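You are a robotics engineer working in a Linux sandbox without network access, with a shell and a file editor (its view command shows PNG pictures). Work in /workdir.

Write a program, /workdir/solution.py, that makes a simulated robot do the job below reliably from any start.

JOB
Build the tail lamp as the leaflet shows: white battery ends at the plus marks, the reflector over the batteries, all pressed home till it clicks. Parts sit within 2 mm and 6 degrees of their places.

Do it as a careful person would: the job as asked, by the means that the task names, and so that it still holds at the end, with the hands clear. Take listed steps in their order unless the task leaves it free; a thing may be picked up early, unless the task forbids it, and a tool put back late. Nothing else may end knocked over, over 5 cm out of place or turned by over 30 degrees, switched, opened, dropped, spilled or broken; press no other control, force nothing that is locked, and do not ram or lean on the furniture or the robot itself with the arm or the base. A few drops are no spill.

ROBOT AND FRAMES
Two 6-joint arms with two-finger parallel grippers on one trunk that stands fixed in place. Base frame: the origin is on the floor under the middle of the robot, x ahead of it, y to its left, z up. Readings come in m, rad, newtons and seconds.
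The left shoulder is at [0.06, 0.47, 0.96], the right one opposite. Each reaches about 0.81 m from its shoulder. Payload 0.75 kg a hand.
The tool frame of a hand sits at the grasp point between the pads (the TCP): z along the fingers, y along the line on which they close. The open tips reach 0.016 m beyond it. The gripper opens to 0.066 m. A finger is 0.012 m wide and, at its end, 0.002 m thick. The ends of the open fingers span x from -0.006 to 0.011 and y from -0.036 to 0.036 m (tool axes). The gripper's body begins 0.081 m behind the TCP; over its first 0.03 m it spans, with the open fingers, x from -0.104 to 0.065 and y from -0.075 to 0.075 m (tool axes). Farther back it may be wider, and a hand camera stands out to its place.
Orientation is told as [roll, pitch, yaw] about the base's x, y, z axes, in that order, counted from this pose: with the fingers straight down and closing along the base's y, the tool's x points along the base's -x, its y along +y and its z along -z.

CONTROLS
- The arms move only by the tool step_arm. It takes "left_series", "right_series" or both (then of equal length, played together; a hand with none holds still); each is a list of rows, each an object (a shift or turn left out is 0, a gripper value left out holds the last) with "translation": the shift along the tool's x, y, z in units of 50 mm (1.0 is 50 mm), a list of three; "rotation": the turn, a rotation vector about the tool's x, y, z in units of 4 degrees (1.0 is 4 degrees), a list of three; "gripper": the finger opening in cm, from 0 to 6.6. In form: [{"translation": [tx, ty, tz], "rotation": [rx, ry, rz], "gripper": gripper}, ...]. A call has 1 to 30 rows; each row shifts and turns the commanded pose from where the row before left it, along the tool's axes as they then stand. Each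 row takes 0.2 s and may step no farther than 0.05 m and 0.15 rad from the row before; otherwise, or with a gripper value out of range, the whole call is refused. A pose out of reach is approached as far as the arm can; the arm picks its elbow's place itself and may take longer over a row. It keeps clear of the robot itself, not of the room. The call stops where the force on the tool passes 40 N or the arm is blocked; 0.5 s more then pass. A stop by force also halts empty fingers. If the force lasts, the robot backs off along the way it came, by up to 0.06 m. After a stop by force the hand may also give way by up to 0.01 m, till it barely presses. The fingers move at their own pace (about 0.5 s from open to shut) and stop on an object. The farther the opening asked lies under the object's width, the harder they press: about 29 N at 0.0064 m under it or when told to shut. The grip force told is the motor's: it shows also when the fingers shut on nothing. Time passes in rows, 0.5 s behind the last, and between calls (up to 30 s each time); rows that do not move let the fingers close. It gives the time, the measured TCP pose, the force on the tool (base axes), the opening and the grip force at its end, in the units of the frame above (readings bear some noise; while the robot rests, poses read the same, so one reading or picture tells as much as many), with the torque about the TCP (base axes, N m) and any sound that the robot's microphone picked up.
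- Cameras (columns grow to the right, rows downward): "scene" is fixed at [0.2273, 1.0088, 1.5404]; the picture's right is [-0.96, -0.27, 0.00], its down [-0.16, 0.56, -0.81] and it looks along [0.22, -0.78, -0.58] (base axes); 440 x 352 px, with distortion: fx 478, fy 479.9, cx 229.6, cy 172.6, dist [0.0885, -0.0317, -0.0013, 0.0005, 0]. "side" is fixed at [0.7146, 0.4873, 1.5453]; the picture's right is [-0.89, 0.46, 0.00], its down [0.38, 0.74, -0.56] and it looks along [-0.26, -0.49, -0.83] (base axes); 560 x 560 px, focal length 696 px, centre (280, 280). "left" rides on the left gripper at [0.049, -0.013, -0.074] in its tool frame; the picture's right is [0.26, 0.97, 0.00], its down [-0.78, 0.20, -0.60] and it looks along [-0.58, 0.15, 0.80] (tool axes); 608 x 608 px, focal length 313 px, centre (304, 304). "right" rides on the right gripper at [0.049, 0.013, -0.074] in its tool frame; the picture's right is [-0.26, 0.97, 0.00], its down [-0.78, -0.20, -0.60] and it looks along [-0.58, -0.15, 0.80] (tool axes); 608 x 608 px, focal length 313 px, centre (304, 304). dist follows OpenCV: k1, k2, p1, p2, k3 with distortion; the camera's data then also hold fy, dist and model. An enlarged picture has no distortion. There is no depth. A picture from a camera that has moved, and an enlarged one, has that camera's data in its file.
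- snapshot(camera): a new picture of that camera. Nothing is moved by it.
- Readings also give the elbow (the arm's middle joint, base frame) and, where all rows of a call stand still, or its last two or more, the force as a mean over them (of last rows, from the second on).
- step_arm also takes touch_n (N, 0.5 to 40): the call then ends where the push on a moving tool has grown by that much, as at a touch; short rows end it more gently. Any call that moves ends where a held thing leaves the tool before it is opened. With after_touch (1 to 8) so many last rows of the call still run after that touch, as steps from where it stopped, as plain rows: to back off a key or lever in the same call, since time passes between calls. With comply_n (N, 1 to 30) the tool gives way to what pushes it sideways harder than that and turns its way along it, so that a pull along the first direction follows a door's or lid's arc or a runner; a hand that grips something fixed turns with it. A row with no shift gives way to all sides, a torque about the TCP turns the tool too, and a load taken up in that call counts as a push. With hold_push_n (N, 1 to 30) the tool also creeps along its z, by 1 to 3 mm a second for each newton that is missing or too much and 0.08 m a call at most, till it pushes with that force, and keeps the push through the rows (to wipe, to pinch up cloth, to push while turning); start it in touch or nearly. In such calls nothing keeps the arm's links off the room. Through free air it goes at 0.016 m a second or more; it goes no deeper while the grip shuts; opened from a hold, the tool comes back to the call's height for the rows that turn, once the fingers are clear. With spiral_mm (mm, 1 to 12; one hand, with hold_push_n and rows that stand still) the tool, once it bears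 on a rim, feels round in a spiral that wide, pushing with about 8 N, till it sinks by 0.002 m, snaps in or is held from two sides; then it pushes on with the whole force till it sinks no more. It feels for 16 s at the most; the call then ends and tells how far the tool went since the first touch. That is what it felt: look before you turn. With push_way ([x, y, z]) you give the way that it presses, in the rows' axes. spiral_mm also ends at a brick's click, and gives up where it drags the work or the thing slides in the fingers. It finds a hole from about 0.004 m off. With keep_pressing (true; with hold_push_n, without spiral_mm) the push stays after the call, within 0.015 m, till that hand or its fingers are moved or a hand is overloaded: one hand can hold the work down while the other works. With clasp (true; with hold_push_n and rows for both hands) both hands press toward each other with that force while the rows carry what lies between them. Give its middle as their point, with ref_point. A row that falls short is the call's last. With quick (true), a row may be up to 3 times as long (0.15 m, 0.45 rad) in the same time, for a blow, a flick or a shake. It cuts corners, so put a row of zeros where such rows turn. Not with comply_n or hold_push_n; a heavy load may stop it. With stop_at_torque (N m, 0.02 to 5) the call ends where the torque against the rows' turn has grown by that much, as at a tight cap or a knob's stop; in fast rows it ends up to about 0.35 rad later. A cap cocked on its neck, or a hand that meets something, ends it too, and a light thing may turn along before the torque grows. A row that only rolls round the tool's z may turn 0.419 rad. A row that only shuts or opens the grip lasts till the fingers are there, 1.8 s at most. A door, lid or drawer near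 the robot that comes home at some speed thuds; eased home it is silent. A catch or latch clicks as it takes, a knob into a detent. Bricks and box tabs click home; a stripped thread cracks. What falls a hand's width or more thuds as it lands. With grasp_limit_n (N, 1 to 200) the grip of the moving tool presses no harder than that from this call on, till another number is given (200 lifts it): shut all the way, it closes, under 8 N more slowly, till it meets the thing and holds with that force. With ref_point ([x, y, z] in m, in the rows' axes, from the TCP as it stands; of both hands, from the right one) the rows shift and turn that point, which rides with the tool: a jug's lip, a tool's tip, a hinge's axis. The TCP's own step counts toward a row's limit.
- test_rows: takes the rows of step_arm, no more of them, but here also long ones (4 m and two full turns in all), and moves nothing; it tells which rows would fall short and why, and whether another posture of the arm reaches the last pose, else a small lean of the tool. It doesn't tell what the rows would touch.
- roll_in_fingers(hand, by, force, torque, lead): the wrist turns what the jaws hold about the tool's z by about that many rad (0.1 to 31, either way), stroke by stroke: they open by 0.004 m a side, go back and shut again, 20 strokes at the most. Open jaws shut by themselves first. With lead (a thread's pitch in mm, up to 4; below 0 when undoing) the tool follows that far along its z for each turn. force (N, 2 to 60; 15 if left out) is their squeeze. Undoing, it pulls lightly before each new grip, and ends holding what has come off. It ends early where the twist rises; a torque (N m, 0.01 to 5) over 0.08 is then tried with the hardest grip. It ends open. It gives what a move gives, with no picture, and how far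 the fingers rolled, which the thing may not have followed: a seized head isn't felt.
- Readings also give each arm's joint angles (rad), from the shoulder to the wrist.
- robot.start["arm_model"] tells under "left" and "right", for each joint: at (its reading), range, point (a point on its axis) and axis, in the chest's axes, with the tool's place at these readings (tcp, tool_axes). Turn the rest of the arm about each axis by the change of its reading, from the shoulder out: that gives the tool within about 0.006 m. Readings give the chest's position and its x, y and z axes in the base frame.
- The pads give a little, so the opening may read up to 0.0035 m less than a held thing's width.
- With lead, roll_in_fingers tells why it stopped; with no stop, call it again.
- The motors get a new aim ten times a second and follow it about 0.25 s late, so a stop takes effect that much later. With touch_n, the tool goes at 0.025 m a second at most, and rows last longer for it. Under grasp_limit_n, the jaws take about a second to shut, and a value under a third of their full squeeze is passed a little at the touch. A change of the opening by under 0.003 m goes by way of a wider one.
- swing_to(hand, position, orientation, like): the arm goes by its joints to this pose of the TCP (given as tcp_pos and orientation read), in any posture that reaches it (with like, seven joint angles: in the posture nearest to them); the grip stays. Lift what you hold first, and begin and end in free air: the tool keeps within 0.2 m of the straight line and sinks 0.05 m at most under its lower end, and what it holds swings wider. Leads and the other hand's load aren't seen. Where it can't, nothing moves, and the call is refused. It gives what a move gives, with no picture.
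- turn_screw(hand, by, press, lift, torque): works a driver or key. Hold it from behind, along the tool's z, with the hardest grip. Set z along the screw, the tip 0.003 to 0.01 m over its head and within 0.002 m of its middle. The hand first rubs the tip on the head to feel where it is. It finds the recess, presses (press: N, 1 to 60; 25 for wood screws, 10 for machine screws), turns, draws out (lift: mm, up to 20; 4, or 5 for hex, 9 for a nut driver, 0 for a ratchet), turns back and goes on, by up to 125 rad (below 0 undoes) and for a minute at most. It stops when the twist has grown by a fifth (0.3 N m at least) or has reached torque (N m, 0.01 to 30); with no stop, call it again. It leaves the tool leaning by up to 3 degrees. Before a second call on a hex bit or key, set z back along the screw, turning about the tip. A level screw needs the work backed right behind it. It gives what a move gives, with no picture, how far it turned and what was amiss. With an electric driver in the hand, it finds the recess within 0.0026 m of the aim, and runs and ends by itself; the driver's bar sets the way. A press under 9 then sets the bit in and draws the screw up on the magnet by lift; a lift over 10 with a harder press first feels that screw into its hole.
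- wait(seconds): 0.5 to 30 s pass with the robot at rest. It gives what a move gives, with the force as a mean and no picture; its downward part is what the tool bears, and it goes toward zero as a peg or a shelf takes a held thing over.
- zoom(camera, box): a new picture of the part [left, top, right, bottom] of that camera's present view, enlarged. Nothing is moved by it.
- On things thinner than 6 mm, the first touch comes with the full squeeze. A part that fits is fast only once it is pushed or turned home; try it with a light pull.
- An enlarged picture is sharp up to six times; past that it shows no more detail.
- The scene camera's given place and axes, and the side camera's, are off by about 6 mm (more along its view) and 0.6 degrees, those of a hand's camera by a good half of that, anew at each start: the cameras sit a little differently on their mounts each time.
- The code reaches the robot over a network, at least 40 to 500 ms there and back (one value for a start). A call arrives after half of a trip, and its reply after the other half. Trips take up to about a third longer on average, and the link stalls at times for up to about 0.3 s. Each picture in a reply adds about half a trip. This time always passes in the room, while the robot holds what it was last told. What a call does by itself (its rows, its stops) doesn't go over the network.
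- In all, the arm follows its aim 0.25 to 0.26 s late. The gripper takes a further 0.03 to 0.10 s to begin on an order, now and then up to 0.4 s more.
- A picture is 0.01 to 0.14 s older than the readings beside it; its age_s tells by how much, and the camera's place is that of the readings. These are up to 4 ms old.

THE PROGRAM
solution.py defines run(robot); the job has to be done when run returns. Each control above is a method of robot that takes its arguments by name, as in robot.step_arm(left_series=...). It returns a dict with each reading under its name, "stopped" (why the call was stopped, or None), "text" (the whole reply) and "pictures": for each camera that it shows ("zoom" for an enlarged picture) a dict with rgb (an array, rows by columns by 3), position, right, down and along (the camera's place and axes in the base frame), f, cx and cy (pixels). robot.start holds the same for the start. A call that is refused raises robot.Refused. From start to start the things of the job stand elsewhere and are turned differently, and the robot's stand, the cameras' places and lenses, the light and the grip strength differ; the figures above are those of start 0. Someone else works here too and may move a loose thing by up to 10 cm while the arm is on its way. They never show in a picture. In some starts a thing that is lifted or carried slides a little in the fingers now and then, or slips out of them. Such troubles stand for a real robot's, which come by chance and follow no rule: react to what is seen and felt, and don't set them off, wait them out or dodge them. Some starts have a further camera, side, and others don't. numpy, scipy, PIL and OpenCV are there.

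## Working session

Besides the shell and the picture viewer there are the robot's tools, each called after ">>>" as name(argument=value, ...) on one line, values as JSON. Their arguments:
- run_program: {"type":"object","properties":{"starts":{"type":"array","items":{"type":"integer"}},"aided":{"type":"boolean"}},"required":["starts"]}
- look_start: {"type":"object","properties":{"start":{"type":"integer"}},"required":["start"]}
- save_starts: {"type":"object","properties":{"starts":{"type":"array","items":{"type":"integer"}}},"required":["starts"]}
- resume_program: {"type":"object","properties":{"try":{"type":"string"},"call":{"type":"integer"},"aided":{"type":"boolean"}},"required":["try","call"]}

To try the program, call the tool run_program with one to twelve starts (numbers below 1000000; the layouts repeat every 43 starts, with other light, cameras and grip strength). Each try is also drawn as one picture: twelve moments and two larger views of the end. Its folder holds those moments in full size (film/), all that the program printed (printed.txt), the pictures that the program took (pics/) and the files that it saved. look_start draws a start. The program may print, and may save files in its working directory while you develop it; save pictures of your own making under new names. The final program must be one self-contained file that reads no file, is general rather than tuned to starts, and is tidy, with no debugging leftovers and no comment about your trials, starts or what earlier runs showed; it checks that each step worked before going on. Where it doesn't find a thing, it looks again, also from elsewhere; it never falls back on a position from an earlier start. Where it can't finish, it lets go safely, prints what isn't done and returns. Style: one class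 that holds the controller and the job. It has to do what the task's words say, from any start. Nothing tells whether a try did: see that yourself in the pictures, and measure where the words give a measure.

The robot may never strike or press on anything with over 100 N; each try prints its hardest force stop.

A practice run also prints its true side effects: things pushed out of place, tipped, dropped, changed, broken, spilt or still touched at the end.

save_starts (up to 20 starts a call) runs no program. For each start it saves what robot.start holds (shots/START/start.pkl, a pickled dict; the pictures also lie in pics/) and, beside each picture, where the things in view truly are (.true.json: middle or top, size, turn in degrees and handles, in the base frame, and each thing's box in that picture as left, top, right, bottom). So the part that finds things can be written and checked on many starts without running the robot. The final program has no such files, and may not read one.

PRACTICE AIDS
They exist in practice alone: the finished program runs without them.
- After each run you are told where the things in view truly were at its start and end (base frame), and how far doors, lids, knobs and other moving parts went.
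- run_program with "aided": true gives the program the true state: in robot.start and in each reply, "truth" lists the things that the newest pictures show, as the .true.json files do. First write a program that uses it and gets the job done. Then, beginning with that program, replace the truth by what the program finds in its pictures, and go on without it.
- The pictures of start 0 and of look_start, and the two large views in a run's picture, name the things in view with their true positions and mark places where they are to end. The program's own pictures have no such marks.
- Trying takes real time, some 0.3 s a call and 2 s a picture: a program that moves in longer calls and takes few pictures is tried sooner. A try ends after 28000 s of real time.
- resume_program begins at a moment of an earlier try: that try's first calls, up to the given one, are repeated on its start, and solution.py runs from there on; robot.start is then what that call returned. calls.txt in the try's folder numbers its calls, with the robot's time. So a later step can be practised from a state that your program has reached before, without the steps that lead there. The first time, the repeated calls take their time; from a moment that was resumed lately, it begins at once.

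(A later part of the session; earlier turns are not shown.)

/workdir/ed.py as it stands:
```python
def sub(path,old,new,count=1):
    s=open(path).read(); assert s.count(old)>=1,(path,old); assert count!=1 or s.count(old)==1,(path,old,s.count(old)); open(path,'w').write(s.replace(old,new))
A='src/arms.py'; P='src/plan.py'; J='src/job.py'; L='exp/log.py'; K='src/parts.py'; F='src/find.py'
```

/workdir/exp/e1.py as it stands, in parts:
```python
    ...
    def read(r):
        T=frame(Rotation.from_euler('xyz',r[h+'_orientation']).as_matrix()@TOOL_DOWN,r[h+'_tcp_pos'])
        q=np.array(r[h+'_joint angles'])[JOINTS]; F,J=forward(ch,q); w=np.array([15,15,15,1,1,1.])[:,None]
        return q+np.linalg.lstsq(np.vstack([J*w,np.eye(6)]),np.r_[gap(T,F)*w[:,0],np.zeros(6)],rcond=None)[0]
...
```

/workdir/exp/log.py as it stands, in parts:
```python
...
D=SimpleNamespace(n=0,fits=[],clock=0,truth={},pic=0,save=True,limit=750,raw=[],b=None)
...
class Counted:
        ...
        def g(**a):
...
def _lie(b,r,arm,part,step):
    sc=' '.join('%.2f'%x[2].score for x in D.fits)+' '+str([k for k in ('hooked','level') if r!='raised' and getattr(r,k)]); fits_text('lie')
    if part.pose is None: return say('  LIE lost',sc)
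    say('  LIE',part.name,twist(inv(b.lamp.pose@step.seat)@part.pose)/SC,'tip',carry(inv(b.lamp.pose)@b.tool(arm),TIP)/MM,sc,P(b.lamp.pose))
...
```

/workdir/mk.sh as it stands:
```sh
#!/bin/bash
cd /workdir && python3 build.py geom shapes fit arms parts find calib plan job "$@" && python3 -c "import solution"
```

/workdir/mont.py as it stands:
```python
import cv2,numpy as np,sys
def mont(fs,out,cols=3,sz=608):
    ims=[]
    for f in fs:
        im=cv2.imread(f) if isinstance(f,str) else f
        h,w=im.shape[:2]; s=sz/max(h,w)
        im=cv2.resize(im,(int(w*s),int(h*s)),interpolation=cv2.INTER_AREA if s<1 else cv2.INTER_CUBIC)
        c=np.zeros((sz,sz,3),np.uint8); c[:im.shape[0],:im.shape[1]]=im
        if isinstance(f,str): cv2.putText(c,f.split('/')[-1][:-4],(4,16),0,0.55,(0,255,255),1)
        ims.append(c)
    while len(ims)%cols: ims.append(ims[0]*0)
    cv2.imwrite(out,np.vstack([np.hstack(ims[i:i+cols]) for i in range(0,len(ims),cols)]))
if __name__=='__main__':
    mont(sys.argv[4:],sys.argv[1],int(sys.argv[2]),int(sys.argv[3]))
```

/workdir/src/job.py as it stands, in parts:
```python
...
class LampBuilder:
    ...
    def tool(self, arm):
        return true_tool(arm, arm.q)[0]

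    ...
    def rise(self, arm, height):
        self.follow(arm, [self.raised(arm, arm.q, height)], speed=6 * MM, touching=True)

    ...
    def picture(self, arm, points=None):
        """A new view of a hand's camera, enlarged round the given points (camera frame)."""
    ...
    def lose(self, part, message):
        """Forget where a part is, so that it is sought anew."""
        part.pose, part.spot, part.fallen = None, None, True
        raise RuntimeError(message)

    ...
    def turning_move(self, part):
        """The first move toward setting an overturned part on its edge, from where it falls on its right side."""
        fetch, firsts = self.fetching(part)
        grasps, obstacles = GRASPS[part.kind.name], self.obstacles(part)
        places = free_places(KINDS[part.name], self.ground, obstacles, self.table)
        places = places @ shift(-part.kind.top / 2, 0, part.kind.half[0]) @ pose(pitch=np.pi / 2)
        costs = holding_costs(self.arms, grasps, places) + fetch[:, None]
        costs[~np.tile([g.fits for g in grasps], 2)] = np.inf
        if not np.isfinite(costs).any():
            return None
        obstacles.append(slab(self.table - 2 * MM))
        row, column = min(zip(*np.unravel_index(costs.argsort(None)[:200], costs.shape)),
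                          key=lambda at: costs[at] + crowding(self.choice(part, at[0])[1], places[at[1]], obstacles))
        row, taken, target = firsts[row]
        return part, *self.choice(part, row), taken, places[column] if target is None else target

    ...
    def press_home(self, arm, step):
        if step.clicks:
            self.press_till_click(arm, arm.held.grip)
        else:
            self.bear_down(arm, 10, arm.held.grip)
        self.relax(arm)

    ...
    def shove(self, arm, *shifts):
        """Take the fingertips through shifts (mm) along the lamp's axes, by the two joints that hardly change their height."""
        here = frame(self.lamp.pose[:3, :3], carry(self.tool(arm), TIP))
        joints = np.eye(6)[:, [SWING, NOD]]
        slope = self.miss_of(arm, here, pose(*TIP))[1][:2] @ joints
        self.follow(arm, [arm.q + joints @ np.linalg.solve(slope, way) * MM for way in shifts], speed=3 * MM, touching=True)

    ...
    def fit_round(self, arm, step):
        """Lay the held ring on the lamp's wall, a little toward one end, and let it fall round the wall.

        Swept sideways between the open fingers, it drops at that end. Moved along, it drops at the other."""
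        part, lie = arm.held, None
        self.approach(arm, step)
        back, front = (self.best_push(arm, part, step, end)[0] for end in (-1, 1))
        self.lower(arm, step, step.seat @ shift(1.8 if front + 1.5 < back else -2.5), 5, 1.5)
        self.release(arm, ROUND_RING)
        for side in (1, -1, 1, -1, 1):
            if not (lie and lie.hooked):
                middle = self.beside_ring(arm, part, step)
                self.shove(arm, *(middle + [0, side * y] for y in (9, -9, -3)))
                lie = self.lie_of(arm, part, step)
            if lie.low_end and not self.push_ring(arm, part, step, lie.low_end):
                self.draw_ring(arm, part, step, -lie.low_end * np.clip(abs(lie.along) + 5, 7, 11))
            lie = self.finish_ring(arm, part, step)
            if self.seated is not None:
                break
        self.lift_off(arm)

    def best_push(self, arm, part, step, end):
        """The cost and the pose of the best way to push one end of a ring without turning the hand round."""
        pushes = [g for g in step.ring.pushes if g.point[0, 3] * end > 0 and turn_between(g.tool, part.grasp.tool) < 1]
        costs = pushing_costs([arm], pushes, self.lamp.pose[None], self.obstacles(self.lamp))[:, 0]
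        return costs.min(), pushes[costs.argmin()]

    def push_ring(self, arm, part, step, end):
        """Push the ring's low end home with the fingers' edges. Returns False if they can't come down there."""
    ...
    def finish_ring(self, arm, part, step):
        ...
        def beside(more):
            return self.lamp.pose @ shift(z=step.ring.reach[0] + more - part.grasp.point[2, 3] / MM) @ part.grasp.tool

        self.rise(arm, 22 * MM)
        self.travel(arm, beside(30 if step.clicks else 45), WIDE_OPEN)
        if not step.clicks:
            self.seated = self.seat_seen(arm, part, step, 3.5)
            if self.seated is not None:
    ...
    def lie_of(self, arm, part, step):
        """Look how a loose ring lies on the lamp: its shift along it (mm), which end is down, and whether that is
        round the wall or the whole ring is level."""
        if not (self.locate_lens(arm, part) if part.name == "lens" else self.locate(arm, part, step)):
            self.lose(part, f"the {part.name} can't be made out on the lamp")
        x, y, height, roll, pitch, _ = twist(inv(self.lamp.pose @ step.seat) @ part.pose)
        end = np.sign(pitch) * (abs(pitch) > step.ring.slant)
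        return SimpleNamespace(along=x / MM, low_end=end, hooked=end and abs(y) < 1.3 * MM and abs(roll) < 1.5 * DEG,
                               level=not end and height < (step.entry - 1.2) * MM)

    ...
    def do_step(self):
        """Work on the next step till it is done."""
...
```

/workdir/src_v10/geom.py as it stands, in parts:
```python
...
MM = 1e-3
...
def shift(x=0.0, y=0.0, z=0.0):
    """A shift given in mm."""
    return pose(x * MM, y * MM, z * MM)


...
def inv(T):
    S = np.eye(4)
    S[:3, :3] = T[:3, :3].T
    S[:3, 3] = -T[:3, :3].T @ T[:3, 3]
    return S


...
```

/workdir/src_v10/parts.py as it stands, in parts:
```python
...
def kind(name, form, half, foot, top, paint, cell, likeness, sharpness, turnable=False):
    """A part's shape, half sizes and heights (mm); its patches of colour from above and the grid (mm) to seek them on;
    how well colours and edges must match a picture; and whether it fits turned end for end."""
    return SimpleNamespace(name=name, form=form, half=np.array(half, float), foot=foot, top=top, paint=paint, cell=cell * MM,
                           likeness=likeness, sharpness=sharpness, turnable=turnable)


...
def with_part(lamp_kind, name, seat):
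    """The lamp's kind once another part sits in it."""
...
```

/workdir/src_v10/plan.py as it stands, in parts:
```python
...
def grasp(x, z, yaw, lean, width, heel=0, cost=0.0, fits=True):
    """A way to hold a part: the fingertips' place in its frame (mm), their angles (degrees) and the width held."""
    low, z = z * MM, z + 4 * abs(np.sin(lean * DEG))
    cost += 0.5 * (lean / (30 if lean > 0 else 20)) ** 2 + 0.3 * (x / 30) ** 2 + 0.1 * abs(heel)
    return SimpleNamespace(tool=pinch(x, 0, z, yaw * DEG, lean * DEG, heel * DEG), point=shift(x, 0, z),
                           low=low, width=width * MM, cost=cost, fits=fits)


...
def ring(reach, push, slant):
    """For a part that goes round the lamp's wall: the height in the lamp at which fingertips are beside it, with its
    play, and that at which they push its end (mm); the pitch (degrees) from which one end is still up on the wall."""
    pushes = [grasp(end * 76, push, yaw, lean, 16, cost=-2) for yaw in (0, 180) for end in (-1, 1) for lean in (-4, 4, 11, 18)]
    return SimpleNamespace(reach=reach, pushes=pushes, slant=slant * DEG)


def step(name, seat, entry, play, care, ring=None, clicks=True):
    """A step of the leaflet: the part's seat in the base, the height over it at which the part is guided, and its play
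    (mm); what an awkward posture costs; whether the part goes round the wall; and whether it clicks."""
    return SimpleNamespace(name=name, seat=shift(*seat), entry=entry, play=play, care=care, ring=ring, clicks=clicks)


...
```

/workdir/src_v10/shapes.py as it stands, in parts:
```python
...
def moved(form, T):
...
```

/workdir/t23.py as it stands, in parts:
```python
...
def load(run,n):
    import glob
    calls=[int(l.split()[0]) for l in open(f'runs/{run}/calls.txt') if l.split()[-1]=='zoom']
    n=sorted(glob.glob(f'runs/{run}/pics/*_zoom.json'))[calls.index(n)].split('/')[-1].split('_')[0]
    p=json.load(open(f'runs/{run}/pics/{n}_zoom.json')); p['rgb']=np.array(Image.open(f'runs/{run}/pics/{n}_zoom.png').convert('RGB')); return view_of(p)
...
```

```bash
cd /workdir; awk '/MOVE seal/{p=1} p' runs/035_start116/log.txt | cut -c1-260 | head -70; ls runs/035_start116 | tail -22; ls runs/035_start116/pics | tail -70 | tr '\n' ' '
```

```text
 214 MOVE seal left x0 yaw0 lean-0 heel0 w58 from (512 178 756.1 71°) to None clock 403.4
 216   sight base far True 0.42/1317[-0.6 -1.1 -0.2  0.1  0.1 -0.2] 0.22/1332[ 2.3 -0.3  0.3  0.8 -0.3  4.3] (401 32 737.0 81°)
 217   LOOSE 0.72/190[ 0.4  0.1  1.  -0.  -0.2  0.3] seal
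 219   sight seal far True 0.69/632[ 1.8 -1.6 -0.1  0.  -0.1  0.1] 0.69/632[ 0.5 -1.  -0.1 -0.1 -0.1  1.3] (513 180 755.6 71°)
 221    home True 1 [-0.5  0.7  0.6  0.5  0.2  0.1] q3 1.16
 222   sight seal near True 0.67/609[ 0.  -0.2 -0.1  0.   0.1 -0. ] (513 179 755.4 71°)
 223       tip [513.5 178.3 756.2] F [-8.5  5.2  2. ]
 227    home True 4 [ 0.7  0.2 -0.7  0.4 -0.1 -0.3] q3 1.16
 228    grip 0.0 -> 56.8
 230   held 0.57/566[ 0.   0.1  1.4  1.6  0.2 -0.1] width 56.8
 232   cmp 0.61/566[ 0.  -0.  -0.   0.   0.1 -0. ] 0.41/1059[ 0.2  0.1 -0.2  0.3 -0.   0. ] REL [ 0.8 -2.8 20.8 -0.7 -0.1 -0.1]
 233    home True 1 [-1.6  2.1 -1.   0.4  0.2 -0. ] q3 1.04
 233    best_push -1 0.28 x-76 yaw0 lean18 heel0 w16
 233    best_push 1 -0.02 x76 yaw0 lean-4 heel0 w16
 235    home True 1 [ 0.   0.4 -1.2  0.2 -0.1 -0.3] q3 1.02
 236   cmp 0.65/566[-0.  0.  0. -0. -0.  0.] 0.39/955[ 0.1 -0.   0.2 -0.   0.1 -0.1] REL [-3.5 -1.2 12.  -0.1 -0.   0.4]
 237       rel [-1.5  0.2  6.1  0.3 -0.6  0.3] F [-7.1  9.7  3.9] want [ 0.  13.3  0.   0.   0.   0. ] got [ 0.1 11.6 -1.7 -2.6  2.7 -1.1]
 237   lowered [-1.5  0.2  6.1]
 239    grip 64.0 -> 63.6
 240       tip [400.6  29.7 744.7] F [ 1.5 -1.7  1.8]
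 241       tip [400.9  30.1 744.8] F [-1.   2.1  2.5]
 242       tip [401.8  29.  746.3] F [0.7 0.3 2.7]
 243       tip [400.5  30.8 742.1] F [-6.8  9.9  2.9]
 243    home False 4 [   1.7    1.3    1.4 -178.6   -0.2   -2.3] q3 1.00
 244       tip [403.1  32.9 743.8] F [-5.3  6.9  1. ]
 244      shove [ 1.7 10.3  1.7 -7.7  1.7 -1.7] from [-1.7 -1.3  5.6] to [ 0.8 -3.5  7.4]
 245   LIE lost 0.41 0.27 0.07 0.17 []
 245  FIT_IN raised seated False clock 470.3
Trouble: the seal can't be made out on the lamp.
 247    grip 71.6 -> 63.6
 248       tip [402.5  33.2 772.6] F [ 1.8 -3.7 -4.5]
 259   cand seal 0.08/745 0.09/675 0.06/777 0.07/744 | 
 262   cand seal 0.11/595 0.11/595 | 
 273   cand seal 0.03/703 0.05/671 | 
 277   cand seal 0.00/672 0.00/672 | 
 288   cand seal 0.00/699 0.05/665 | 
 294   cand seal 0.08/745 0.09/675 | 
 297   cand seal 0.10/611 0.12/541 | 
 304   cand seal 0.15/559 0.14/637 | 
 313   cand seal 0.00/673 0.00/671 0.00/673 0.00/671 | 
 318   cand seal 0.00/670 0.00/667 0.00/667 0.03/665 0.04/671 0.05/672 | 
 322 SURVEY sealNone table 736.7 clock 613.7
Giving up: not found: seal.
 324    grip 71.6 -> 63.6
 325       tip [ 449.4  260.3 1028. ] F [ 0.9 -0.3 -4. ]
Not done: seal, lens, reflector.
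 326 END clock 622.6
d0181_sight_mirror_block.jpg
d0189_held.jpg
d0191_cmp.jpg
d0203_cmp.jpg
d0206_cmp.jpg
d0209_seating.jpg
d0214_seating.jpg
d0216_sight_base.jpg
d0217_loose.jpg
d0219_sight_seal.jpg
d0222_sight_seal.jpg
d0230_held.jpg
d0232_cmp.jpg
d0236_cmp.jpg
d0245_lie.jpg
film
film.png
log.txt
pics
printed.txt
raw.pkl
solution.py
303_zoom.json 303_zoom.png 305_right.json 305_right.png 307_right.json 307_right.png 309_right.json 309_right.png 311_right.json 311_right.png 313_right.json 313_right.png 314_zoom.json 314_zoom.png 318_left.json 318_left.png 319_zoom.json 319_zoom.png 321_left.json 321_left.png 323_left.json 323_left.png 325_left.json 325_left.png 327_left.json 327_left.png 329_left.json 329_left.png 330_zoom.json 330_zoom.png 332_left.json 332_left.png 336_right.json 336_right.png 337_zoom.json 337_zoom.png 339_right.json 339_right.png 340_zoom.json 340_zoom.png 342_right.json 342_right.png 344_right.json 344_right.png 346_right.json 346_right.png 347_zoom.json 347_zoom.png 349_right.json 349_right.png 351_right.json 351_right.png 355_left.json 355_left.png 356_zoom.json 356_zoom.png 357_zoom.json 357_zoom.png 359_left.json 359_left.png 360_zoom.json 360_zoom.png 361_zoom.json 361_zoom.png 362_zoom.json 362_zoom.png 364_left.json 364_left.png 366_left.json 366_left.png 
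```

```bash
cd /workdir; R=runs/035_start116; ls $R/pics | grep png | tr '\n' ' ' | cut -c900-1700; sed -n 236,262p $R/calls.txt | cut -c1-200; ls $R/film
```

```text
ng 206_zoom.png 210_zoom.png 213_zoom.png 215_zoom.png 223_zoom.png 226_zoom.png 239_zoom.png 242_zoom.png 245_left.png 251_zoom.png 253_zoom.png 254_zoom.png 256_zoom.png 259_zoom.png 268_zoom.png 270_zoom.png 274_zoom.png 284_zoom.png 290_left.png 292_left.png 294_left.png 297_right.png 298_zoom.png 299_zoom.png 302_right.png 303_zoom.png 305_right.png 307_right.png 309_right.png 311_right.png 313_right.png 314_zoom.png 318_left.png 319_zoom.png 321_left.png 323_left.png 325_left.png 327_left.png 329_left.png 330_zoom.png 332_left.png 336_right.png 337_zoom.png 339_right.png 340_zoom.png 342_right.png 344_right.png 346_right.png 347_zoom.png 349_right.png 351_right.png 355_left.png 356_zoom.png 357_zoom.png 359_left.png 360_zoom.png 361_zoom.png 362_zoom.png 364_left.png 366_left.png 
236 445.9 s zoom
237 448.7 s step_arm
238 449.9 s step_arm
239 451.1 s step_arm
240 454.4 s step_arm
241 458.2 s step_arm
242 462.0 s step_arm
243 465.9 s step_arm
244 470.3 s step_arm
245 470.4 s zoom
246 473.7 s step_arm
247 474.9 s step_arm
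248 477.1 s step_arm
249 483.1 s step_arm
250 483.1 s snapshot
251 485.5 s step_arm
252 485.6 s snapshot
253 488.1 s step_arm
254 488.2 s snapshot
255 493.4 s step_arm
256 498.0 s step_arm
257 498.1 s snapshot
258 498.6 s zoom
259 500.0 s zoom
260 503.4 s step_arm
261 503.5 s snapshot
262 504.5 s zoom
00_0s.png
01_25s.png
02_47s.png
03_87s.png
04_118s.png
05_155s.png
06_209s.png
07_261s.png
08_324s.png
09_403s.png
10_500s.png
11_623s.png
```

```bash
cd /workdir; R=runs/035_start116; python3 mont.py v/a.png 3 500 $R/pics/274_zoom.png $R/pics/284_zoom.png $R/d0245_lie.jpg $R/pics/292_left.png $R/pics/302_right.png $R/pics/321_left.png
```

```text
(no output)
```

View /workdir/v/a.png

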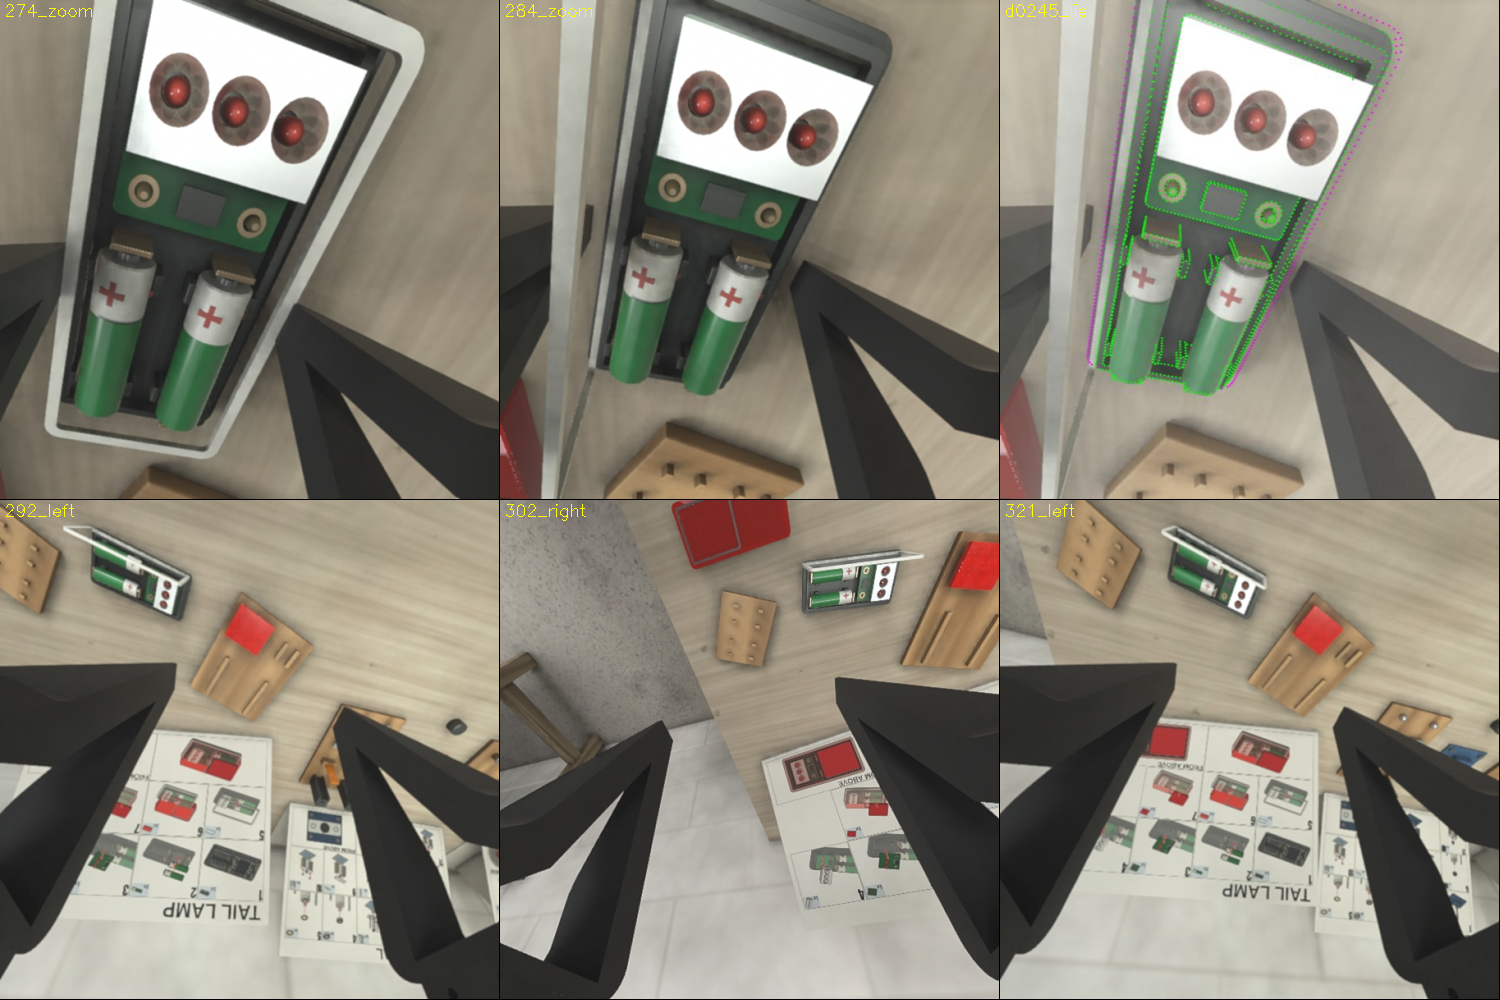

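```bash
cd /workdir; cat src/find.py src/fit.py src/plan.py
```

```text
from parts import *

# ---------------------------------------------------------------- finding parts by their colours

def tints_of(rgb):
    """Brightness, redness and yellowness, which exposure and colour cast only shift."""
    red, green, blue = np.moveaxis(np.log(rgb.astype(np.float32) + 12), -1, 0)
    return np.dstack([0.6 * (red + green + blue) / 3, red - green, green - blue])


def stencil(part_kind, yaw):
    """A part's tints from above, less their mean, and the window in which they count."""
    half, cell, fine = part_kind.half, part_kind.cell, 4
    radius = int((np.linalg.norm(half) + 9) * MM / cell)

    def fill(canvas, polygon, value):
        points = carry(pose(yaw=yaw), np.c_[polygon, np.zeros(len(polygon))])[:, :2] * MM / cell + radius
        cv2.fillPoly(canvas, [np.rint((points + 0.5) * fine - 0.5).astype(np.int32)], value)

    size = 2 * radius + 1
    tints, window = np.zeros((size * fine, size * fine, 3), np.float32), np.zeros((size * fine, size * fine), np.float32)
    fill(window, outline(*half + 7, 6), 1)
    for polygon, tint in part_kind.paint:
        fill(tints, polygon, tuple(np.multiply(tint, [0.6, 1, 1])))
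    if part_kind is KINDS["seal"]:
        fill(window, outline(*half - 10), 0)
    tints, window = (cv2.resize(a, (size, size), interpolation=cv2.INTER_AREA) for a in (tints, window))
    tints = cv2.GaussianBlur(tints, (0, 0), 0.6).transpose(2, 0, 1)
    window /= window.sum()
    tints -= (tints * window).sum((1, 2), keepdims=True)
    return np.vstack([tints * window / np.sqrt((tints ** 2 * window).sum()), window[None]])


def clear_of(view, covers):
    """Which pixels the given solids (camera frame) leave free."""
    grid = np.stack(np.meshgrid(*[np.arange(2, n, 4) for n in view.size]), -1)
    rays = np.c_[(grid.reshape(-1, 2) - view.centre) / view.f, np.ones(grid.size // 2)]
    free = ~hidden(rays, np.zeros(3), covers, 1.5 * MM)
    return cv2.resize(free.reshape(grid.shape[:2]).astype(np.float32), tuple(view.size.tolist()))


def likely_places(view, camera, clear, part_kind, height, low, high, count):
    """The poses at which a part, lying at a height within a rectangle, looks most like the picture."""
    half, cell = part_kind.half, part_kind.cell
    rim = half.max() * MM
    xs, ys = (a - rim + cell * np.arange(fft.next_fast_len(int((b - a + 2 * rim) / cell) + 12, True))
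              for a, b in zip(low, high))
    grid = np.stack(np.meshgrid(xs, ys, [height + (min(part_kind.top, 3) if part_kind.foot else 0.5 * part_kind.top + 2) * MM]), -1)[:, :, 0]
    pixels = project(view, carry(inv(camera), grid))
    blur = max(cell * view.f / (camera[2, 3] - height) / 3.5, 0.3)
    tints = lookup(cv2.GaussianBlur(tints_of(view.rgb), (0, 0), blur), pixels).transpose(2, 0, 1)
    shown = (lookup(clear, pixels) > 0.5) & (pixels >= 0).all(2) & (pixels < view.size).all(2)
    if not shown.any():
        return []
    if part_kind is KINDS["seal"]:  # a thin bright line, whatever lies on either side of it
        ridge = cv2.morphologyEx(np.ascontiguousarray(tints[0]), cv2.MORPH_TOPHAT, np.ones((5, 5), np.uint8))
        tints = np.minimum(ridge / 0.15, 1) * np.multiply(WHITE, [0.6, 1, 1])[:, None, None]
    tints = (tints - np.median(tints[:, shown], axis=1)[:, None, None]) * shown
    layers = fft.rfft2(np.vstack([tints, [(tints ** 2).sum(0), shown]]).astype(np.float32))
    best, best_yaw = np.zeros(shown.shape), np.zeros(shown.shape)
    for yaw in np.arange(0, 180 if part_kind.turnable else 360, 5 if part_kind is KINDS["seal"] else 15) * DEG:
        pattern = stencil(part_kind, yaw)
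        spectra = fft.rfft2(pattern, shown.shape).conj()
        sums = fft.irfft2(np.vstack([layers * spectra[3], [(layers[:3] * spectra[:3]).sum(0)]]), shown.shape)
        spread = np.maximum(sums[3] - (sums[:3] ** 2).sum(0), 0)
        score = np.roll(sums[5] / np.sqrt(spread + 0.002) * (sums[4] > 0.75), pattern.shape[1] // 2, (0, 1))
        best_yaw[score > best] = yaw
        best = np.maximum(best, score)
    best *= ((grid[..., :2] >= low) & (grid[..., :2] <= high)).all(2)
    places = []
    for _ in range(count):
        row, column = np.unravel_index(best.argmax(), best.shape)
        places.append((best[row, column], pose(xs[column], ys[row], height, best_yaw[row, column])))
        best[np.hypot(grid[..., 0] - xs[column], grid[..., 1] - ys[row]) < (half.min() + 15) * MM] = 0
    return places


def shows_seal(view, T, covers):
    """Whether the rim of the base at T (camera frame) is white beside the black top of its wall."""
    rim = KINDS["seal"].form.white[:, :3] + 5 * MM * UP
    wall = np.c_[np.clip(rim[:, :2], *np.outer([-1, 1], [52.7, 23.7]) * MM), np.full(len(rim), 10.9 * MM)]
    points = carry(T, np.array([rim, wall]))
    pixels = project(view, points)
    shown = ((pixels >= 0) & (pixels < view.size)).all((0, 2))
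    shown &= ~hidden(points.reshape(-1, 3), np.zeros(3), covers, 0.3 * MM).reshape(2, -1).any(0)
    white, black = lookup(view.rgb.mean(2), pixels)[:, shown]
    return shown.sum() > 20 and np.mean(white > 1.25 * black) > 0.8


def bare_table(looks, points):
    """Which of a grid of points on the table have its plain colour in some view (view, camera, covers)."""
    bare = np.zeros(points.shape[:2], bool)
    for view, camera, covers in looks:
        pixels = project(view, carry(inv(camera), points))
        shown = (lookup(clear_of(view, covers), pixels) > 0.9) & (pixels >= 0).all(2) & (pixels < view.size).all(2)
        if shown.mean() > 0.2:
            tints = lookup(cv2.GaussianBlur(tints_of(view.rgb), (0, 0), 1.5), pixels)
            bare |= shown & (np.abs(tints - np.median(tints[shown], axis=0)) < [0.2, 0.07, 0.1]).all(2)
    return bare
from shapes import *

# ---------------------------------------------------------------- fitting shapes to pictures

def view_of(picture):
    """A picture with its lens and its colour gradients."""
    rgb, grey = picture["rgb"], picture["rgb"].mean(2)
    soft = cv2.GaussianBlur(np.sqrt(rgb.astype(np.float32) / 255 + 0.02), (0, 0), 0.9)
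    return SimpleNamespace(
        rgb=rgb, f=picture["f"], centre=np.array([picture["cx"], picture["cy"]]) - 0.5,
        size=np.array(rgb.shape[1::-1]), bright=np.float32(grey > 0.8 * np.percentile(grey[::4, ::4], 70)),
        read=frame(np.c_[picture["right"], picture["down"], picture["along"]], picture["position"]),
        gx=cv2.Sobel(soft, cv2.CV_32F, 1, 0, scale=1 / 8), gy=cv2.Sobel(soft, cv2.CV_32F, 0, 1, scale=1 / 8))


def project(view, points):
    return view.f * points[..., :2] / np.maximum(points[..., 2:], 1e-3) + view.centre


def lookup(image, pixels):
    pixels = np.ascontiguousarray(pixels, np.float32)
    return cv2.remap(image, pixels, None, cv2.INTER_LINEAR, borderMode=cv2.BORDER_REPLICATE)


def visible_edges(view, form, T, covers=()):
    """The edge samples of a shape at T (camera frame) that the view shows."""
    eye = inv(T)[:3, 3]
    rows = [form.edges]
    if len(form.rods):
        middle, axis, radius = form.rods[:, :3], form.rods[:, 3:6], form.rods[:, 6:]
        out = eye - middle
        out -= axis * (out * axis).sum(1, keepdims=True)
        sine = np.minimum(radius / np.linalg.norm(out, axis=1, keepdims=True), 1)
        for side in (1, -1):
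            way = unit(out) * sine + side * np.cross(axis, unit(out)) * np.sqrt(1 - sine ** 2)
            rows.append(np.c_[middle + radius * way, axis])
    rows = np.vstack(rows)
    seen = carry(T, rows[:, :3])
    pixels = project(view, seen)
    keep = (seen[:, 2] > 0.02) & (pixels > 4).all(1) & (pixels < view.size - 5).all(1)
    keep &= np.abs((unit(rows[:, :3] - eye) * rows[:, 3:]).sum(1)) < 0.95
    keep[keep] = ~hidden(seen[keep], np.zeros(3), covers, 0.7 * MM)
    keep[keep] = ~hidden(rows[keep, :3], eye, form.solids, -0.12 * MM)
    return rows[keep], keep


def edge_geometry(view, rows, T):
    """Each sample's pixel, its normal, and how a twist of the shape moves it along that."""
    seen = carry(T, rows[:, :3])
    pixels = project(view, seen)
    along = unit(project(view, seen + 1e-4 * rows[:, 3:] @ T[:3, :3].T) - pixels)
    normals = np.c_[along[:, 1], -along[:, 0]]
    pull = np.c_[normals, -(normals * seen[:, :2]).sum(1) / seen[:, 2]] * view.f / seen[:, 2:]
    pull = pull @ T[:3, :3]
    return pixels, normals, np.c_[pull, np.cross(rows[:, :3], pull)]


def edge_peaks(view, pixels, normals, reach, count=5):
    """Offsets and strengths of the picture's edges along each normal."""
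    steps = np.arange(-reach - 1, reach + 2)
    across = pixels[:, None] + steps[:, None] * normals[:, None]
    along = np.c_[-normals[:, 1], normals[:, 0]][:, None]
    gx = sum(lookup(view.gx, across + s * along) for s in (-1.5, 0, 1.5)) / 3
    gy = sum(lookup(view.gy, across + s * along) for s in (-1.5, 0, 1.5)) / 3
    nx, ny = normals[:, None, None, 0], normals[:, None, None, 1]
    power = np.linalg.norm(gx * nx + gy * ny, axis=2)
    skew = np.linalg.norm(gy * nx - gx * ny, axis=2)
    left, middle, right = power[:, :-2], power[:, 1:-1], power[:, 2:]
    clean = np.maximum(middle - 1.5 * skew[:, 1:-1], 0)
    strength = np.where((middle > left) & (middle >= right), clean ** 2 / (clean + 0.006) / (clean + 0.02), 0)
    offset = steps[1:-1] + 0.5 * (left - right) / np.minimum(left - 2 * middle + right, -1e-9)
    best = np.argsort(-strength, axis=1)[:, :count]
    return np.take_along_axis(offset, best, 1), np.take_along_axis(strength, best, 1)


def whiteness(view, form, T, covers):
    """From 0 to 1, how far the picture is bright where a shape is white."""
    rows = [] if form.white is None else visible_edges(view, shape([form.white], []), T, covers)[0]
    if not len(rows):
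        return 1.0
    return np.clip((lookup(view.bright, project(view, carry(T, rows[:, :3]))[None]).mean() - 0.35) / 0.4, 0, 1)


def doubt(across, up, tilt, yaw):
    """Standard deviations of a pose in its own axes, from mm and degrees."""
    return np.array([across * MM, across * MM, up * MM, tilt * DEG, tilt * DEG, yaw * DEG])


def fit_shape(view, form, guess, spread, covers=(), reach=12, start=None):
    """Move a shape from its guessed pose (camera frame) onto the picture's edges."""
    T = (guess if start is None else start).copy()
    prior = np.diag(1 / spread ** 2)
    result = SimpleNamespace(T=T, score=0.0, count=0, weight=np.zeros((6, 6)))
    for stage, span in enumerate([reach, max(reach // 2, 4), 4]):
        rows, _ = visible_edges(view, form, T, covers)
        if len(rows) < 15:
            return result
        pixels, normals, moves = edge_geometry(view, rows, T)
        offset, strength = edge_peaks(view, pixels, normals, span)
        away = twist(inv(guess) @ T)
        step = np.zeros(6)
        widths = np.geomspace(span / 3.5, max(span / 8, 0.6), 7)
        if stage == 0:
            grid = np.arange(-span, span + 1, 1.5)
            shifts = np.stack(np.meshgrid(grid, grid), -1).reshape(-1, 2)
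            bins = np.arange(-2 * span, 2 * span + 1)
            table = (strength[:, :, None] * np.exp(-0.5 * ((offset[:, :, None] - bins) / 1.5) ** 2)).max(1)
            index = np.rint(shifts @ normals.T).astype(int) + 2 * span
            votes = table[np.arange(len(rows)), index].sum(1) * (1 - 0.1 * (shifts ** 2).sum(1) / span ** 2)
            wanted = normals @ shifts[votes.argmax()]
            step = np.linalg.solve(0.05 * moves.T @ moves + prior, 0.05 * moves.T @ wanted)
        for width in widths:
            miss = offset - (moves @ step)[:, None]
            weight = strength * np.exp(-0.5 * (miss / width) ** 2)
            weight /= weight.sum(1, keepdims=True) + 0.25
            trust = 0.15 / width ** 2
            normal = trust * (moves * weight.sum(1)[:, None]).T @ moves + prior
            step = np.linalg.solve(normal, trust * moves.T @ (weight * offset).sum(1) - prior @ away)
        T = T @ untwist(step)
    miss = offset - (moves @ step)[:, None]
    score = (strength * np.exp(-0.5 * miss ** 2)).max(1).mean() * whiteness(view, form, T, covers)
    return SimpleNamespace(T=T, score=score, count=len(rows), weight=normal - prior)


def merit(fit):
    return fit.score * np.sqrt(fit.count)


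def best_fit(view, form, guess, spread, covers=(), tries=1):
    """The best of several fits that begin at different poses round the guess."""
    scale = view.f / max(guess[2, 3], 0.05)
    reach = int(np.clip(2 * spread[:3].max() * scale, 8, 40))
    scatter = np.random.default_rng(0).normal(size=(tries, 6)) * 0.6
    scatter[0] = 0
    fits = [fit_shape(view, form, guess, spread, covers, reach, guess @ untwist(s * spread)) for s in scatter]
    fits = sorted(fits, key=merit)[-2:]
    return max((fit_shape(view, form, guess, spread, covers, 8, f.T) for f in fits), key=merit)
from calib import *

# ---------------------------------------------------------------- grasps, steps and the choice among them

def grasp(x, z, yaw, lean, width, heel=0, cost=0.0, fits=True):
    """A way to hold a part: the fingertips' place in its frame (mm), their angles (degrees) and the width held."""
    low, z = z * MM, z + 4 * abs(np.sin(lean * DEG))
    cost += 0.5 * (lean / (30 if lean > 0 else 20)) ** 2 + 0.3 * (x / 30) ** 2 + 0.1 * abs(heel)
    return SimpleNamespace(tool=pinch(x, 0, z, yaw * DEG, lean * DEG, heel * DEG), point=shift(x, 0, z),
                           low=low, width=width * MM, cost=cost, fits=fits)


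def plain_grasps(z, widths, leans):
    return [grasp(0, z, yaw + end, lean, width) for yaw, width in widths for end in (0, 180) for lean in leans]


def grasps_of(name):
    leans = (-16, -8, 0, 8, 16, 24)
    ends = [(0, 1), (180, -1)]
    if name == "base":
        return ([grasp(way * x, 1.5, yaw, lean, 58) for yaw, way in ends for x in (0, 15, 30) for lean in (*leans, 32, 40)]
                + [grasp(52.75, 6, yaw, lean, 2.5, cost=0.8, fits=False) for yaw in (90, -90) for lean in (16, 24, 32, 40)])
    if name == "lens":
        return ([grasp(way * x, 11, yaw, lean, 58, fits=x < 30 and lean < 40)
                 for yaw, way in ends for x in (0, 18, 32) for lean in (*leans, 32, 40)])
    if name == "seal":
        return (plain_grasps(-1.3, [(0, 58)], leans)
                + [grasp(56.1, -1.3, yaw, lean, 3.7, cost=1, fits=False) for yaw in (90, -90) for lean in (0, 12, 24)])
    if name == "overturned circuit board":  # here, the grasps that fit are those for a quarter turn
        return ([grasp(0, 1.5, yaw, lean, 38, fits=False) for yaw, _ in ends for lean in (0, 16, 32)]
                + [grasp(-1, 1.5, yaw, -way * lean, 38) for yaw, way in ends for lean in (36, 45, 52)])
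    return {"battery": plain_grasps(-2, [(0, 14)], (*leans, 32)),
            "circuit board": plain_grasps(-1, [(0, 38), (90, 38)], leans),
            "mirror block": plain_grasps(3.5, [(0, 37), (90, 22)], (*leans, 32, 40)),
            "reflector": plain_grasps(4, [(0, 44), (90, 52)], leans)}[name]


def ring(reach, push, slant):
    """For a part that goes round the lamp's wall: the height in the lamp at which fingertips are beside it, with its
    play, and that at which they push its end (mm); the pitch (degrees) from which one end is still up on the wall."""
    pushes = [grasp(end * 76, push, yaw, lean, 16, cost=-2) for yaw in (0, 180) for end in (-1, 1) for lean in (-4, 4, 11, 18)]
    return SimpleNamespace(reach=reach, pushes=pushes, slant=slant * DEG)


def step(name, seat, entry, play, care, ring=None, clicks=True):
    """A step of the leaflet: the part's seat in the base, the height over it at which the part is guided, and its play
    (mm); what an awkward posture costs; whether the part goes round the wall; and whether it clicks."""
    return SimpleNamespace(name=name, seat=shift(*seat), entry=entry, play=play, care=care, ring=ring, clicks=clicks)


STEPS = [
    step("battery", (-22.6, 13, 13.5), 11.5, 0.6, 0.7),
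    step("battery", (-22.6, -13, 13.5), 11.5, 0.6, 0.7),
    step("circuit board", (29, 0, 12), 5, 0.5, 1.0),
    step("mirror block", (35, 0, 13.6), 8.5, 0.6, 0.7, clicks=False),
    step("seal", (0, 0, 5), 6.1, 1.0, 1.2, ring((7, 1.2), 1.2, 1.6), clicks=False),
    step("lens", (0, 0, 7.3), 3.6, 1.0, 1.2, ring((22, 4), 23, 0.55)),
    step("reflector", (-26, 0, 31.3), 2.2, 0.35, 1.5),
]
GRASPS = {name: grasps_of(name) for name in KINDS}
DEPTH_PLAY = {"base": 1.5, "battery": 1.5, "mirror block": 2, "lens": 3}  # mm that the fingertips may be too high or low
MOVE_COSTS = {"base": 1.0, "base with loose parts": 1.8, "lens": 0.8, "mirror block": 0.8, "reflector": 2.0,
              "circuit board": 6.0, "battery": 6.0, "seal": 6.0}


def hand_points(opening):
    """Points on the outside of the fingers and of the gripper's body, in the tool frame."""
    fingers = [(x, opening / MM / 2 + out, z) for z, out, xs in ((16, 3, (0, 9)), (3, 8, (-5, 12)), (-10, 13, (-10, 14)),
                                                                 (-30, 24, (-16, 18)), (-60, 23, (-22, 22))) for x in xs]
    body = [(-24, 75, -87), (24, 75, -87), (65, 15, -81), (-104, 16, -111)]
    return np.array([(x, side * y, z) for x, y, z in fingers + body for side in (1, -1)]) * MM


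def strain(arm, tools, care=0.0):
    """How awkward poses of the tool are for an arm; endless where it can't take them. Care asks for a bent elbow."""
    cost = np.full(len(tools), np.inf)
    near = np.linalg.norm(wrist_of(arm.chain, tools), axis=1) < arm.chain.lengths.sum() - 5 * MM
    offset, sag, _ = np.split(arm.errors, 3)
    q = inverse(arm.chain, tools[near]) - offset - sag * [0, -0.55, -0.3, 0, 0, 0]
    low, high = arm.chain.limits.T
    room = np.minimum(q - low, high - q).min(1)
    straight = 12 * care * np.maximum(1.05 - q[:, 2], 0) ** 2 + 10 * np.maximum(0.75 - q[:, 2], 0) ** 2
    spare, close = np.ones(len(q)), tools[near, 0, 3] < arm.chain.trunk[0] + 0.19
    spare[close] = trunk_room(arm.chain, q[close], hand_points(WIDE_OPEN)) - (15 * MM if care else 0)
    cramped = 100 * np.maximum(0.24 - room, 0) ** 2 + 2 * np.maximum(1 - spare / (25 * MM), 0) ** 2
    able = (room > 0.22) & (q[:, 2] > 0.58) if care else (room > 0.12) & (q[:, 2] > STRAIGHT_ELBOW + 0.1)
    able &= spare > 6 * MM
    cost[near] = np.where(able, straight + cramped + 0.3 * q[:, 3] ** 2 + 0.01 * q[:, 5] ** 2, np.inf)
    return cost


def clearance(points, obstacles):
    """How far points are, across the table, from the nearest of some rectangles (pose, half sizes in mm, top)."""
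    least = np.full(points.shape[:-1], np.inf)
    for T, half, _ in obstacles:
        beyond = np.abs(carry(inv(T), points)[..., :2]) - half * MM
        least = np.minimum(least, np.linalg.norm(np.maximum(beyond, 0), axis=-1) + np.minimum(beyond.max(-1), 0))
    return least


def has_room(part_kind, places, ground, obstacles, margin):
    """At which poses a part lies on the known ground (points) and, with a margin (mm), clear of the obstacles."""
    half, bounds = part_kind.half * MM, ConvexHull(ground).equations
    axes, middles = places[:, :2, :2], places[:, :2, 3]
    feet = (axes @ outline(*half * 0.7).T).transpose(0, 2, 1) + middles[:, None]
    free = (feet @ bounds[:, :2].T + bounds[:, 2] < 0).all((1, 2))
    half = half + np.array(margin) * MM
    for T, other, _ in obstacles:
        between, overlap = middles - T[:2, 3], np.abs(T[:2, :2].T @ axes)
        free &= np.any(np.c_[np.abs(between @ T[:2, :2]) - overlap @ half - other * MM,
                             np.abs(between[:, None] @ axes)[:, 0] - other * MM @ overlap - half] > 0, axis=1)
    return free


def free_places(part_kind, ground, obstacles, height):
    """Poses at which a part can lie on the table with room for the fingers."""
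    long = part_kind.half.max() > 30
    xs, ys = (np.arange(a, b, 15 * MM) for a, b in zip(ground.min(0), ground.max(0)))
    x, y, yaw = (a.ravel() for a in np.meshgrid(xs, ys, np.arange(0, 360, 20 if long else 45) * DEG))
    places = np.tile(pose(z=height - part_kind.foot * MM), (len(x), 1, 1))
    places[:, :3, :3] = Rotation.from_rotvec(np.outer(yaw, UP)).as_matrix()
    places[:, 0, 3], places[:, 1, 3] = x, y
    return places[has_room(part_kind, places, ground, obstacles, (9 if long else 16, 16))]


def holding_costs(arms, grasps, places, care=0.0):
    """For each arm and grasp (rows), the cost of holding a part at each place."""
    return np.array([strain(arm, places @ g.tool, care) + g.cost / 2 for arm in arms for g in grasps])


def pushing_costs(arms, pushes, places, obstacles):
    """For each arm and push (rows), the cost of pushing a ring's end with the lamp at each place."""
    high = [thing for thing in obstacles if thing[2] > places[0, 2, 3] + pushes[0].low - 3 * MM]
    tips = np.array([[(places @ g.point @ shift(y=y))[:, :3, 3] for y in (-18, 0, 18)] for g in pushes])
    free = np.tile(clearance(tips, high).min(1) > 9 * MM, (len(arms), 1))
    return np.where(free, holding_costs(arms, pushes, places), np.inf)


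def slab(top):
    """An obstacle that has no end."""
    return np.eye(4), np.full(2, np.inf), top


def crowding(held, place, obstacles):
    """A cost for open fingers or a hand that would come down on a neighbouring thing."""
    points = carry(place @ held.tool, hand_points(min(held.width + 14 * MM, WIDE_OPEN)))
    depths = [np.minimum(2 * MM - clearance(points, [thing]), thing[2] + 2 * MM - points[:, 2]).max() for thing in obstacles]
    return 0.8 * max([0, *depths]) / MM
```

```bash
cd /workdir; grep -c "tip_inward" src/job.py; python3 - <<'E'
from ed import *
s=open(J).read()
if 'tip_inward' not in s:
    sub(J,'''            if lie.low_end and not self.push_ring(arm, part, step, lie.low_end):
''','''            if not lie:
                self.tip_inward(arm)
            elif lie.low_end and not self.push_ring(arm, part, step, lie.low_end):
''')
    sub(J,'''    def best_push(self, arm, part, step, end):
''','''    def tip_inward(self, arm):
        """Sweep the open fingers across above the lamp, so that a ring that stands on edge between them falls back."""
        self.rise(arm, 33 * MM)
        self.shove(arm, [0, 22], [0, -22], [0, 0])

    def best_push(self, arm, part, step, end):
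''')
    sub(J,'''            return self.lamp.pose @ shift(z=step.ring.reach[0] + more - part.grasp.point[2, 3] / MM) @ part.grasp.tool

''','''            return self.lamp.pose @ shift(z=step.ring.reach[0] + more - part.grasp.point[2, 3] / MM) @ part.grasp.tool

        def look():
            return self.lie_of(arm, part, step) or self.lose(part, f"the {part.name} can't be made out on the lamp")

''')
    sub(J,'''                return None
        lie = self.lie_of(arm, part, step)
''','''                return None
        lie = look()
''')
    sub(J,'''        if step.clicks:
            lie = self.lie_of(arm, part, step)
''','''        if step.clicks:
            lie = look()
''')
    sub(J,'''        round the wall or the whole ring is level."""''','''        round the wall or the whole ring is level. Returns None if it isn't seen lying there."""''')
    sub(J,'''            self.lose(part, f"the {part.name} can't be made out on the lamp")
        x, y''','''            return None
        x, y''')
E
sed -n '/def fit_round/,/def best_push/p;/def finish_ring/,/def fit_in/p;/def lie_of/,/def seat_seen/p' src/job.py; ls exp; cat build.py
```

```text
0
    def fit_round(self, arm, step):
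        """Lay the held ring on the lamp's wall, a little toward one end, and let it fall round the wall.

        Swept sideways between the open fingers, it drops at that end. Moved along, it drops at the other."""
        part, lie = arm.held, None
        self.approach(arm, step)
        back, front = (self.best_push(arm, part, step, end)[0] for end in (-1, 1))
        self.lower(arm, step, step.seat @ shift(1.8 if front + 1.5 < back else -2.5), 5, 1.5)
        self.release(arm, ROUND_RING)
        for side in (1, -1, 1, -1, 1):
            if not (lie and lie.hooked):
                middle = self.beside_ring(arm, part, step)
                self.shove(arm, *(middle + [0, side * y] for y in (9, -9, -3)))
                lie = self.lie_of(arm, part, step)
            if not lie:
                self.tip_inward(arm)
            elif lie.low_end and not self.push_ring(arm, part, step, lie.low_end):
                self.draw_ring(arm, part, step, -lie.low_end * np.clip(abs(lie.along) + 5, 7, 11))
            lie = self.finish_ring(arm, part, step)
            if self.seated is not None:
                break
        self.lift_off(arm)

    def tip_inward(self, arm):
        """Sweep the open fingers across above the lamp, so that a ring that stands on edge between them falls back."""
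        self.rise(arm, 33 * MM)
        self.shove(arm, [0, 22], [0, -22], [0, 0])

    def best_push(self, arm, part, step, end):
    def finish_ring(self, arm, part, step):
        """Look from above whether the seal is home. Else come down beside the ring, press a level lens home,
        and return how the ring lay."""
        def beside(more):
            return self.lamp.pose @ shift(z=step.ring.reach[0] + more - part.grasp.point[2, 3] / MM) @ part.grasp.tool

        def look():
            return self.lie_of(arm, part, step) or self.lose(part, f"the {part.name} can't be made out on the lamp")

        self.rise(arm, 22 * MM)
        self.travel(arm, beside(30 if step.clicks else 45), WIDE_OPEN)
        if not step.clicks:
            self.seated = self.seat_seen(arm, part, step, 3.5)
            if self.seated is not None:
                return None
        lie = look()
        self.glide(arm, beside(16))
        self.home_in(arm, beside(16), np.eye(4), doubt(2, 3, 2, 2), 3)
        self.glide(arm, beside(0), speed=4 * MM, touching=True)
        if step.clicks:
            lie = look()
            if lie.level:
                self.beside_ring(arm, part, step)
                self.grip(arm, 0)
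                self.press_till_click(arm, inv(self.tool(arm)) @ part.pose)
                self.release(arm, ROUND_RING)
        return lie

    def fit_in(self, arm, step):
    def lie_of(self, arm, part, step):
        """Look how a loose ring lies on the lamp: its shift along it (mm), which end is down, and whether that is
        round the wall or the whole ring is level. Returns None if it isn't seen lying there."""
        if not (self.locate_lens(arm, part) if part.name == "lens" else self.locate(arm, part, step)):
            return None
        x, y, height, roll, pitch, _ = twist(inv(self.lamp.pose @ step.seat) @ part.pose)
        end = np.sign(pitch) * (abs(pitch) > step.ring.slant)
        return SimpleNamespace(along=x / MM, low_end=end, hooked=end and abs(y) < 1.3 * MM and abs(roll) < 1.5 * DEG,
                               level=not end and height < (step.entry - 1.2) * MM)

    def seat_seen(self, arm, part, step, height):
askew.py
common.py
deaf.py
drop.py
e1.py
e10.py
e2.py
e3.py
e4.py
e5.py
e6.py
e7.py
e8.py
e9.py
flip.py
log.py
ring.py
import re,sys
def strip(p):
    s=open(p).read()
    return re.sub(r'^from (geom|shapes|fit|arms|parts|find|calib|plan|job) import \*\n+','',s,flags=re.M).strip('\n')
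open('solution.py','w').write('\n\n\n'.join(strip(p if '/' in p else f'src/{p}.py') for p in sys.argv[1:])+'\n')
```

```bash
cd /workdir; python3 - <<'E'
import pickle,numpy as np
from ed import *
sub(L,"if r!='raised' and getattr(r,k)]","if r and r!='raised' and getattr(r,k)]")
sub(L,"if part.pose is None: return say","if not r or part.pose is None: return say")
model,raw=pickle.load(open('runs/035_start116/raw.pkl','rb'))
last={}
for r in raw:
    if r[0]<=244: last[r[1]]=(r[3][-1].tolist(),r[5].tolist())
import json
model=json.loads(json.dumps(model,default=lambda a:np.asarray(a).tolist()))
open('exp/stand.py','w').write(f'''
MODEL={model!r}
LAST={last!r}
def run(robot):
    import sys; out=sys.stdout; sys.stdout=open('log.txt','w',buffering=1)
    r=Counted(robot); st=dict(robot.start); st['arm_model']=MODEL
    st.setdefault('chest axes',np.eye(3).tolist()); st.setdefault('chest position',[0,0,0.96])
    st['pictures']={{n:robot.snapshot(camera=n)['pictures'][n] for n in ('left','right')}}; r.start=st
    b=D.b=LampBuilder(r)
    for a in b.arms: a.aim=np.array(LAST[a.index][0]); a.lag=np.array(LAST[a.index][1])
    try:
        for _ in range(4):
            s,p=b.steps.pop(0),b.parts.pop(1); b.done.append((s,p,b.lamp.kind)); b.lamp.kind=with_part(b.lamp.kind,p.name,s.seat)
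        b.landmark=moved(p.kind.form,s.seat)
        arm=b.arms[0]; g=grasp(0,-1.3,0,0,58)
        b.lamp.pose=b.tool(arm)@inv(shift(0.8,-3.5,8.7)@g.tool)
        b.tip_inward(arm); b.picture(arm); b.rise(arm,40*MM); b.picture(arm)
        b.lamp.pose=None; b.parts[1].fallen=True
        b.do_step()
    except Exception: print(traceback.format_exc())
    sys.stdout.close(); sys.stdout=out
''')
E
./mk.sh exp/log.py exp/stand.py
```

```text
(no output)
```

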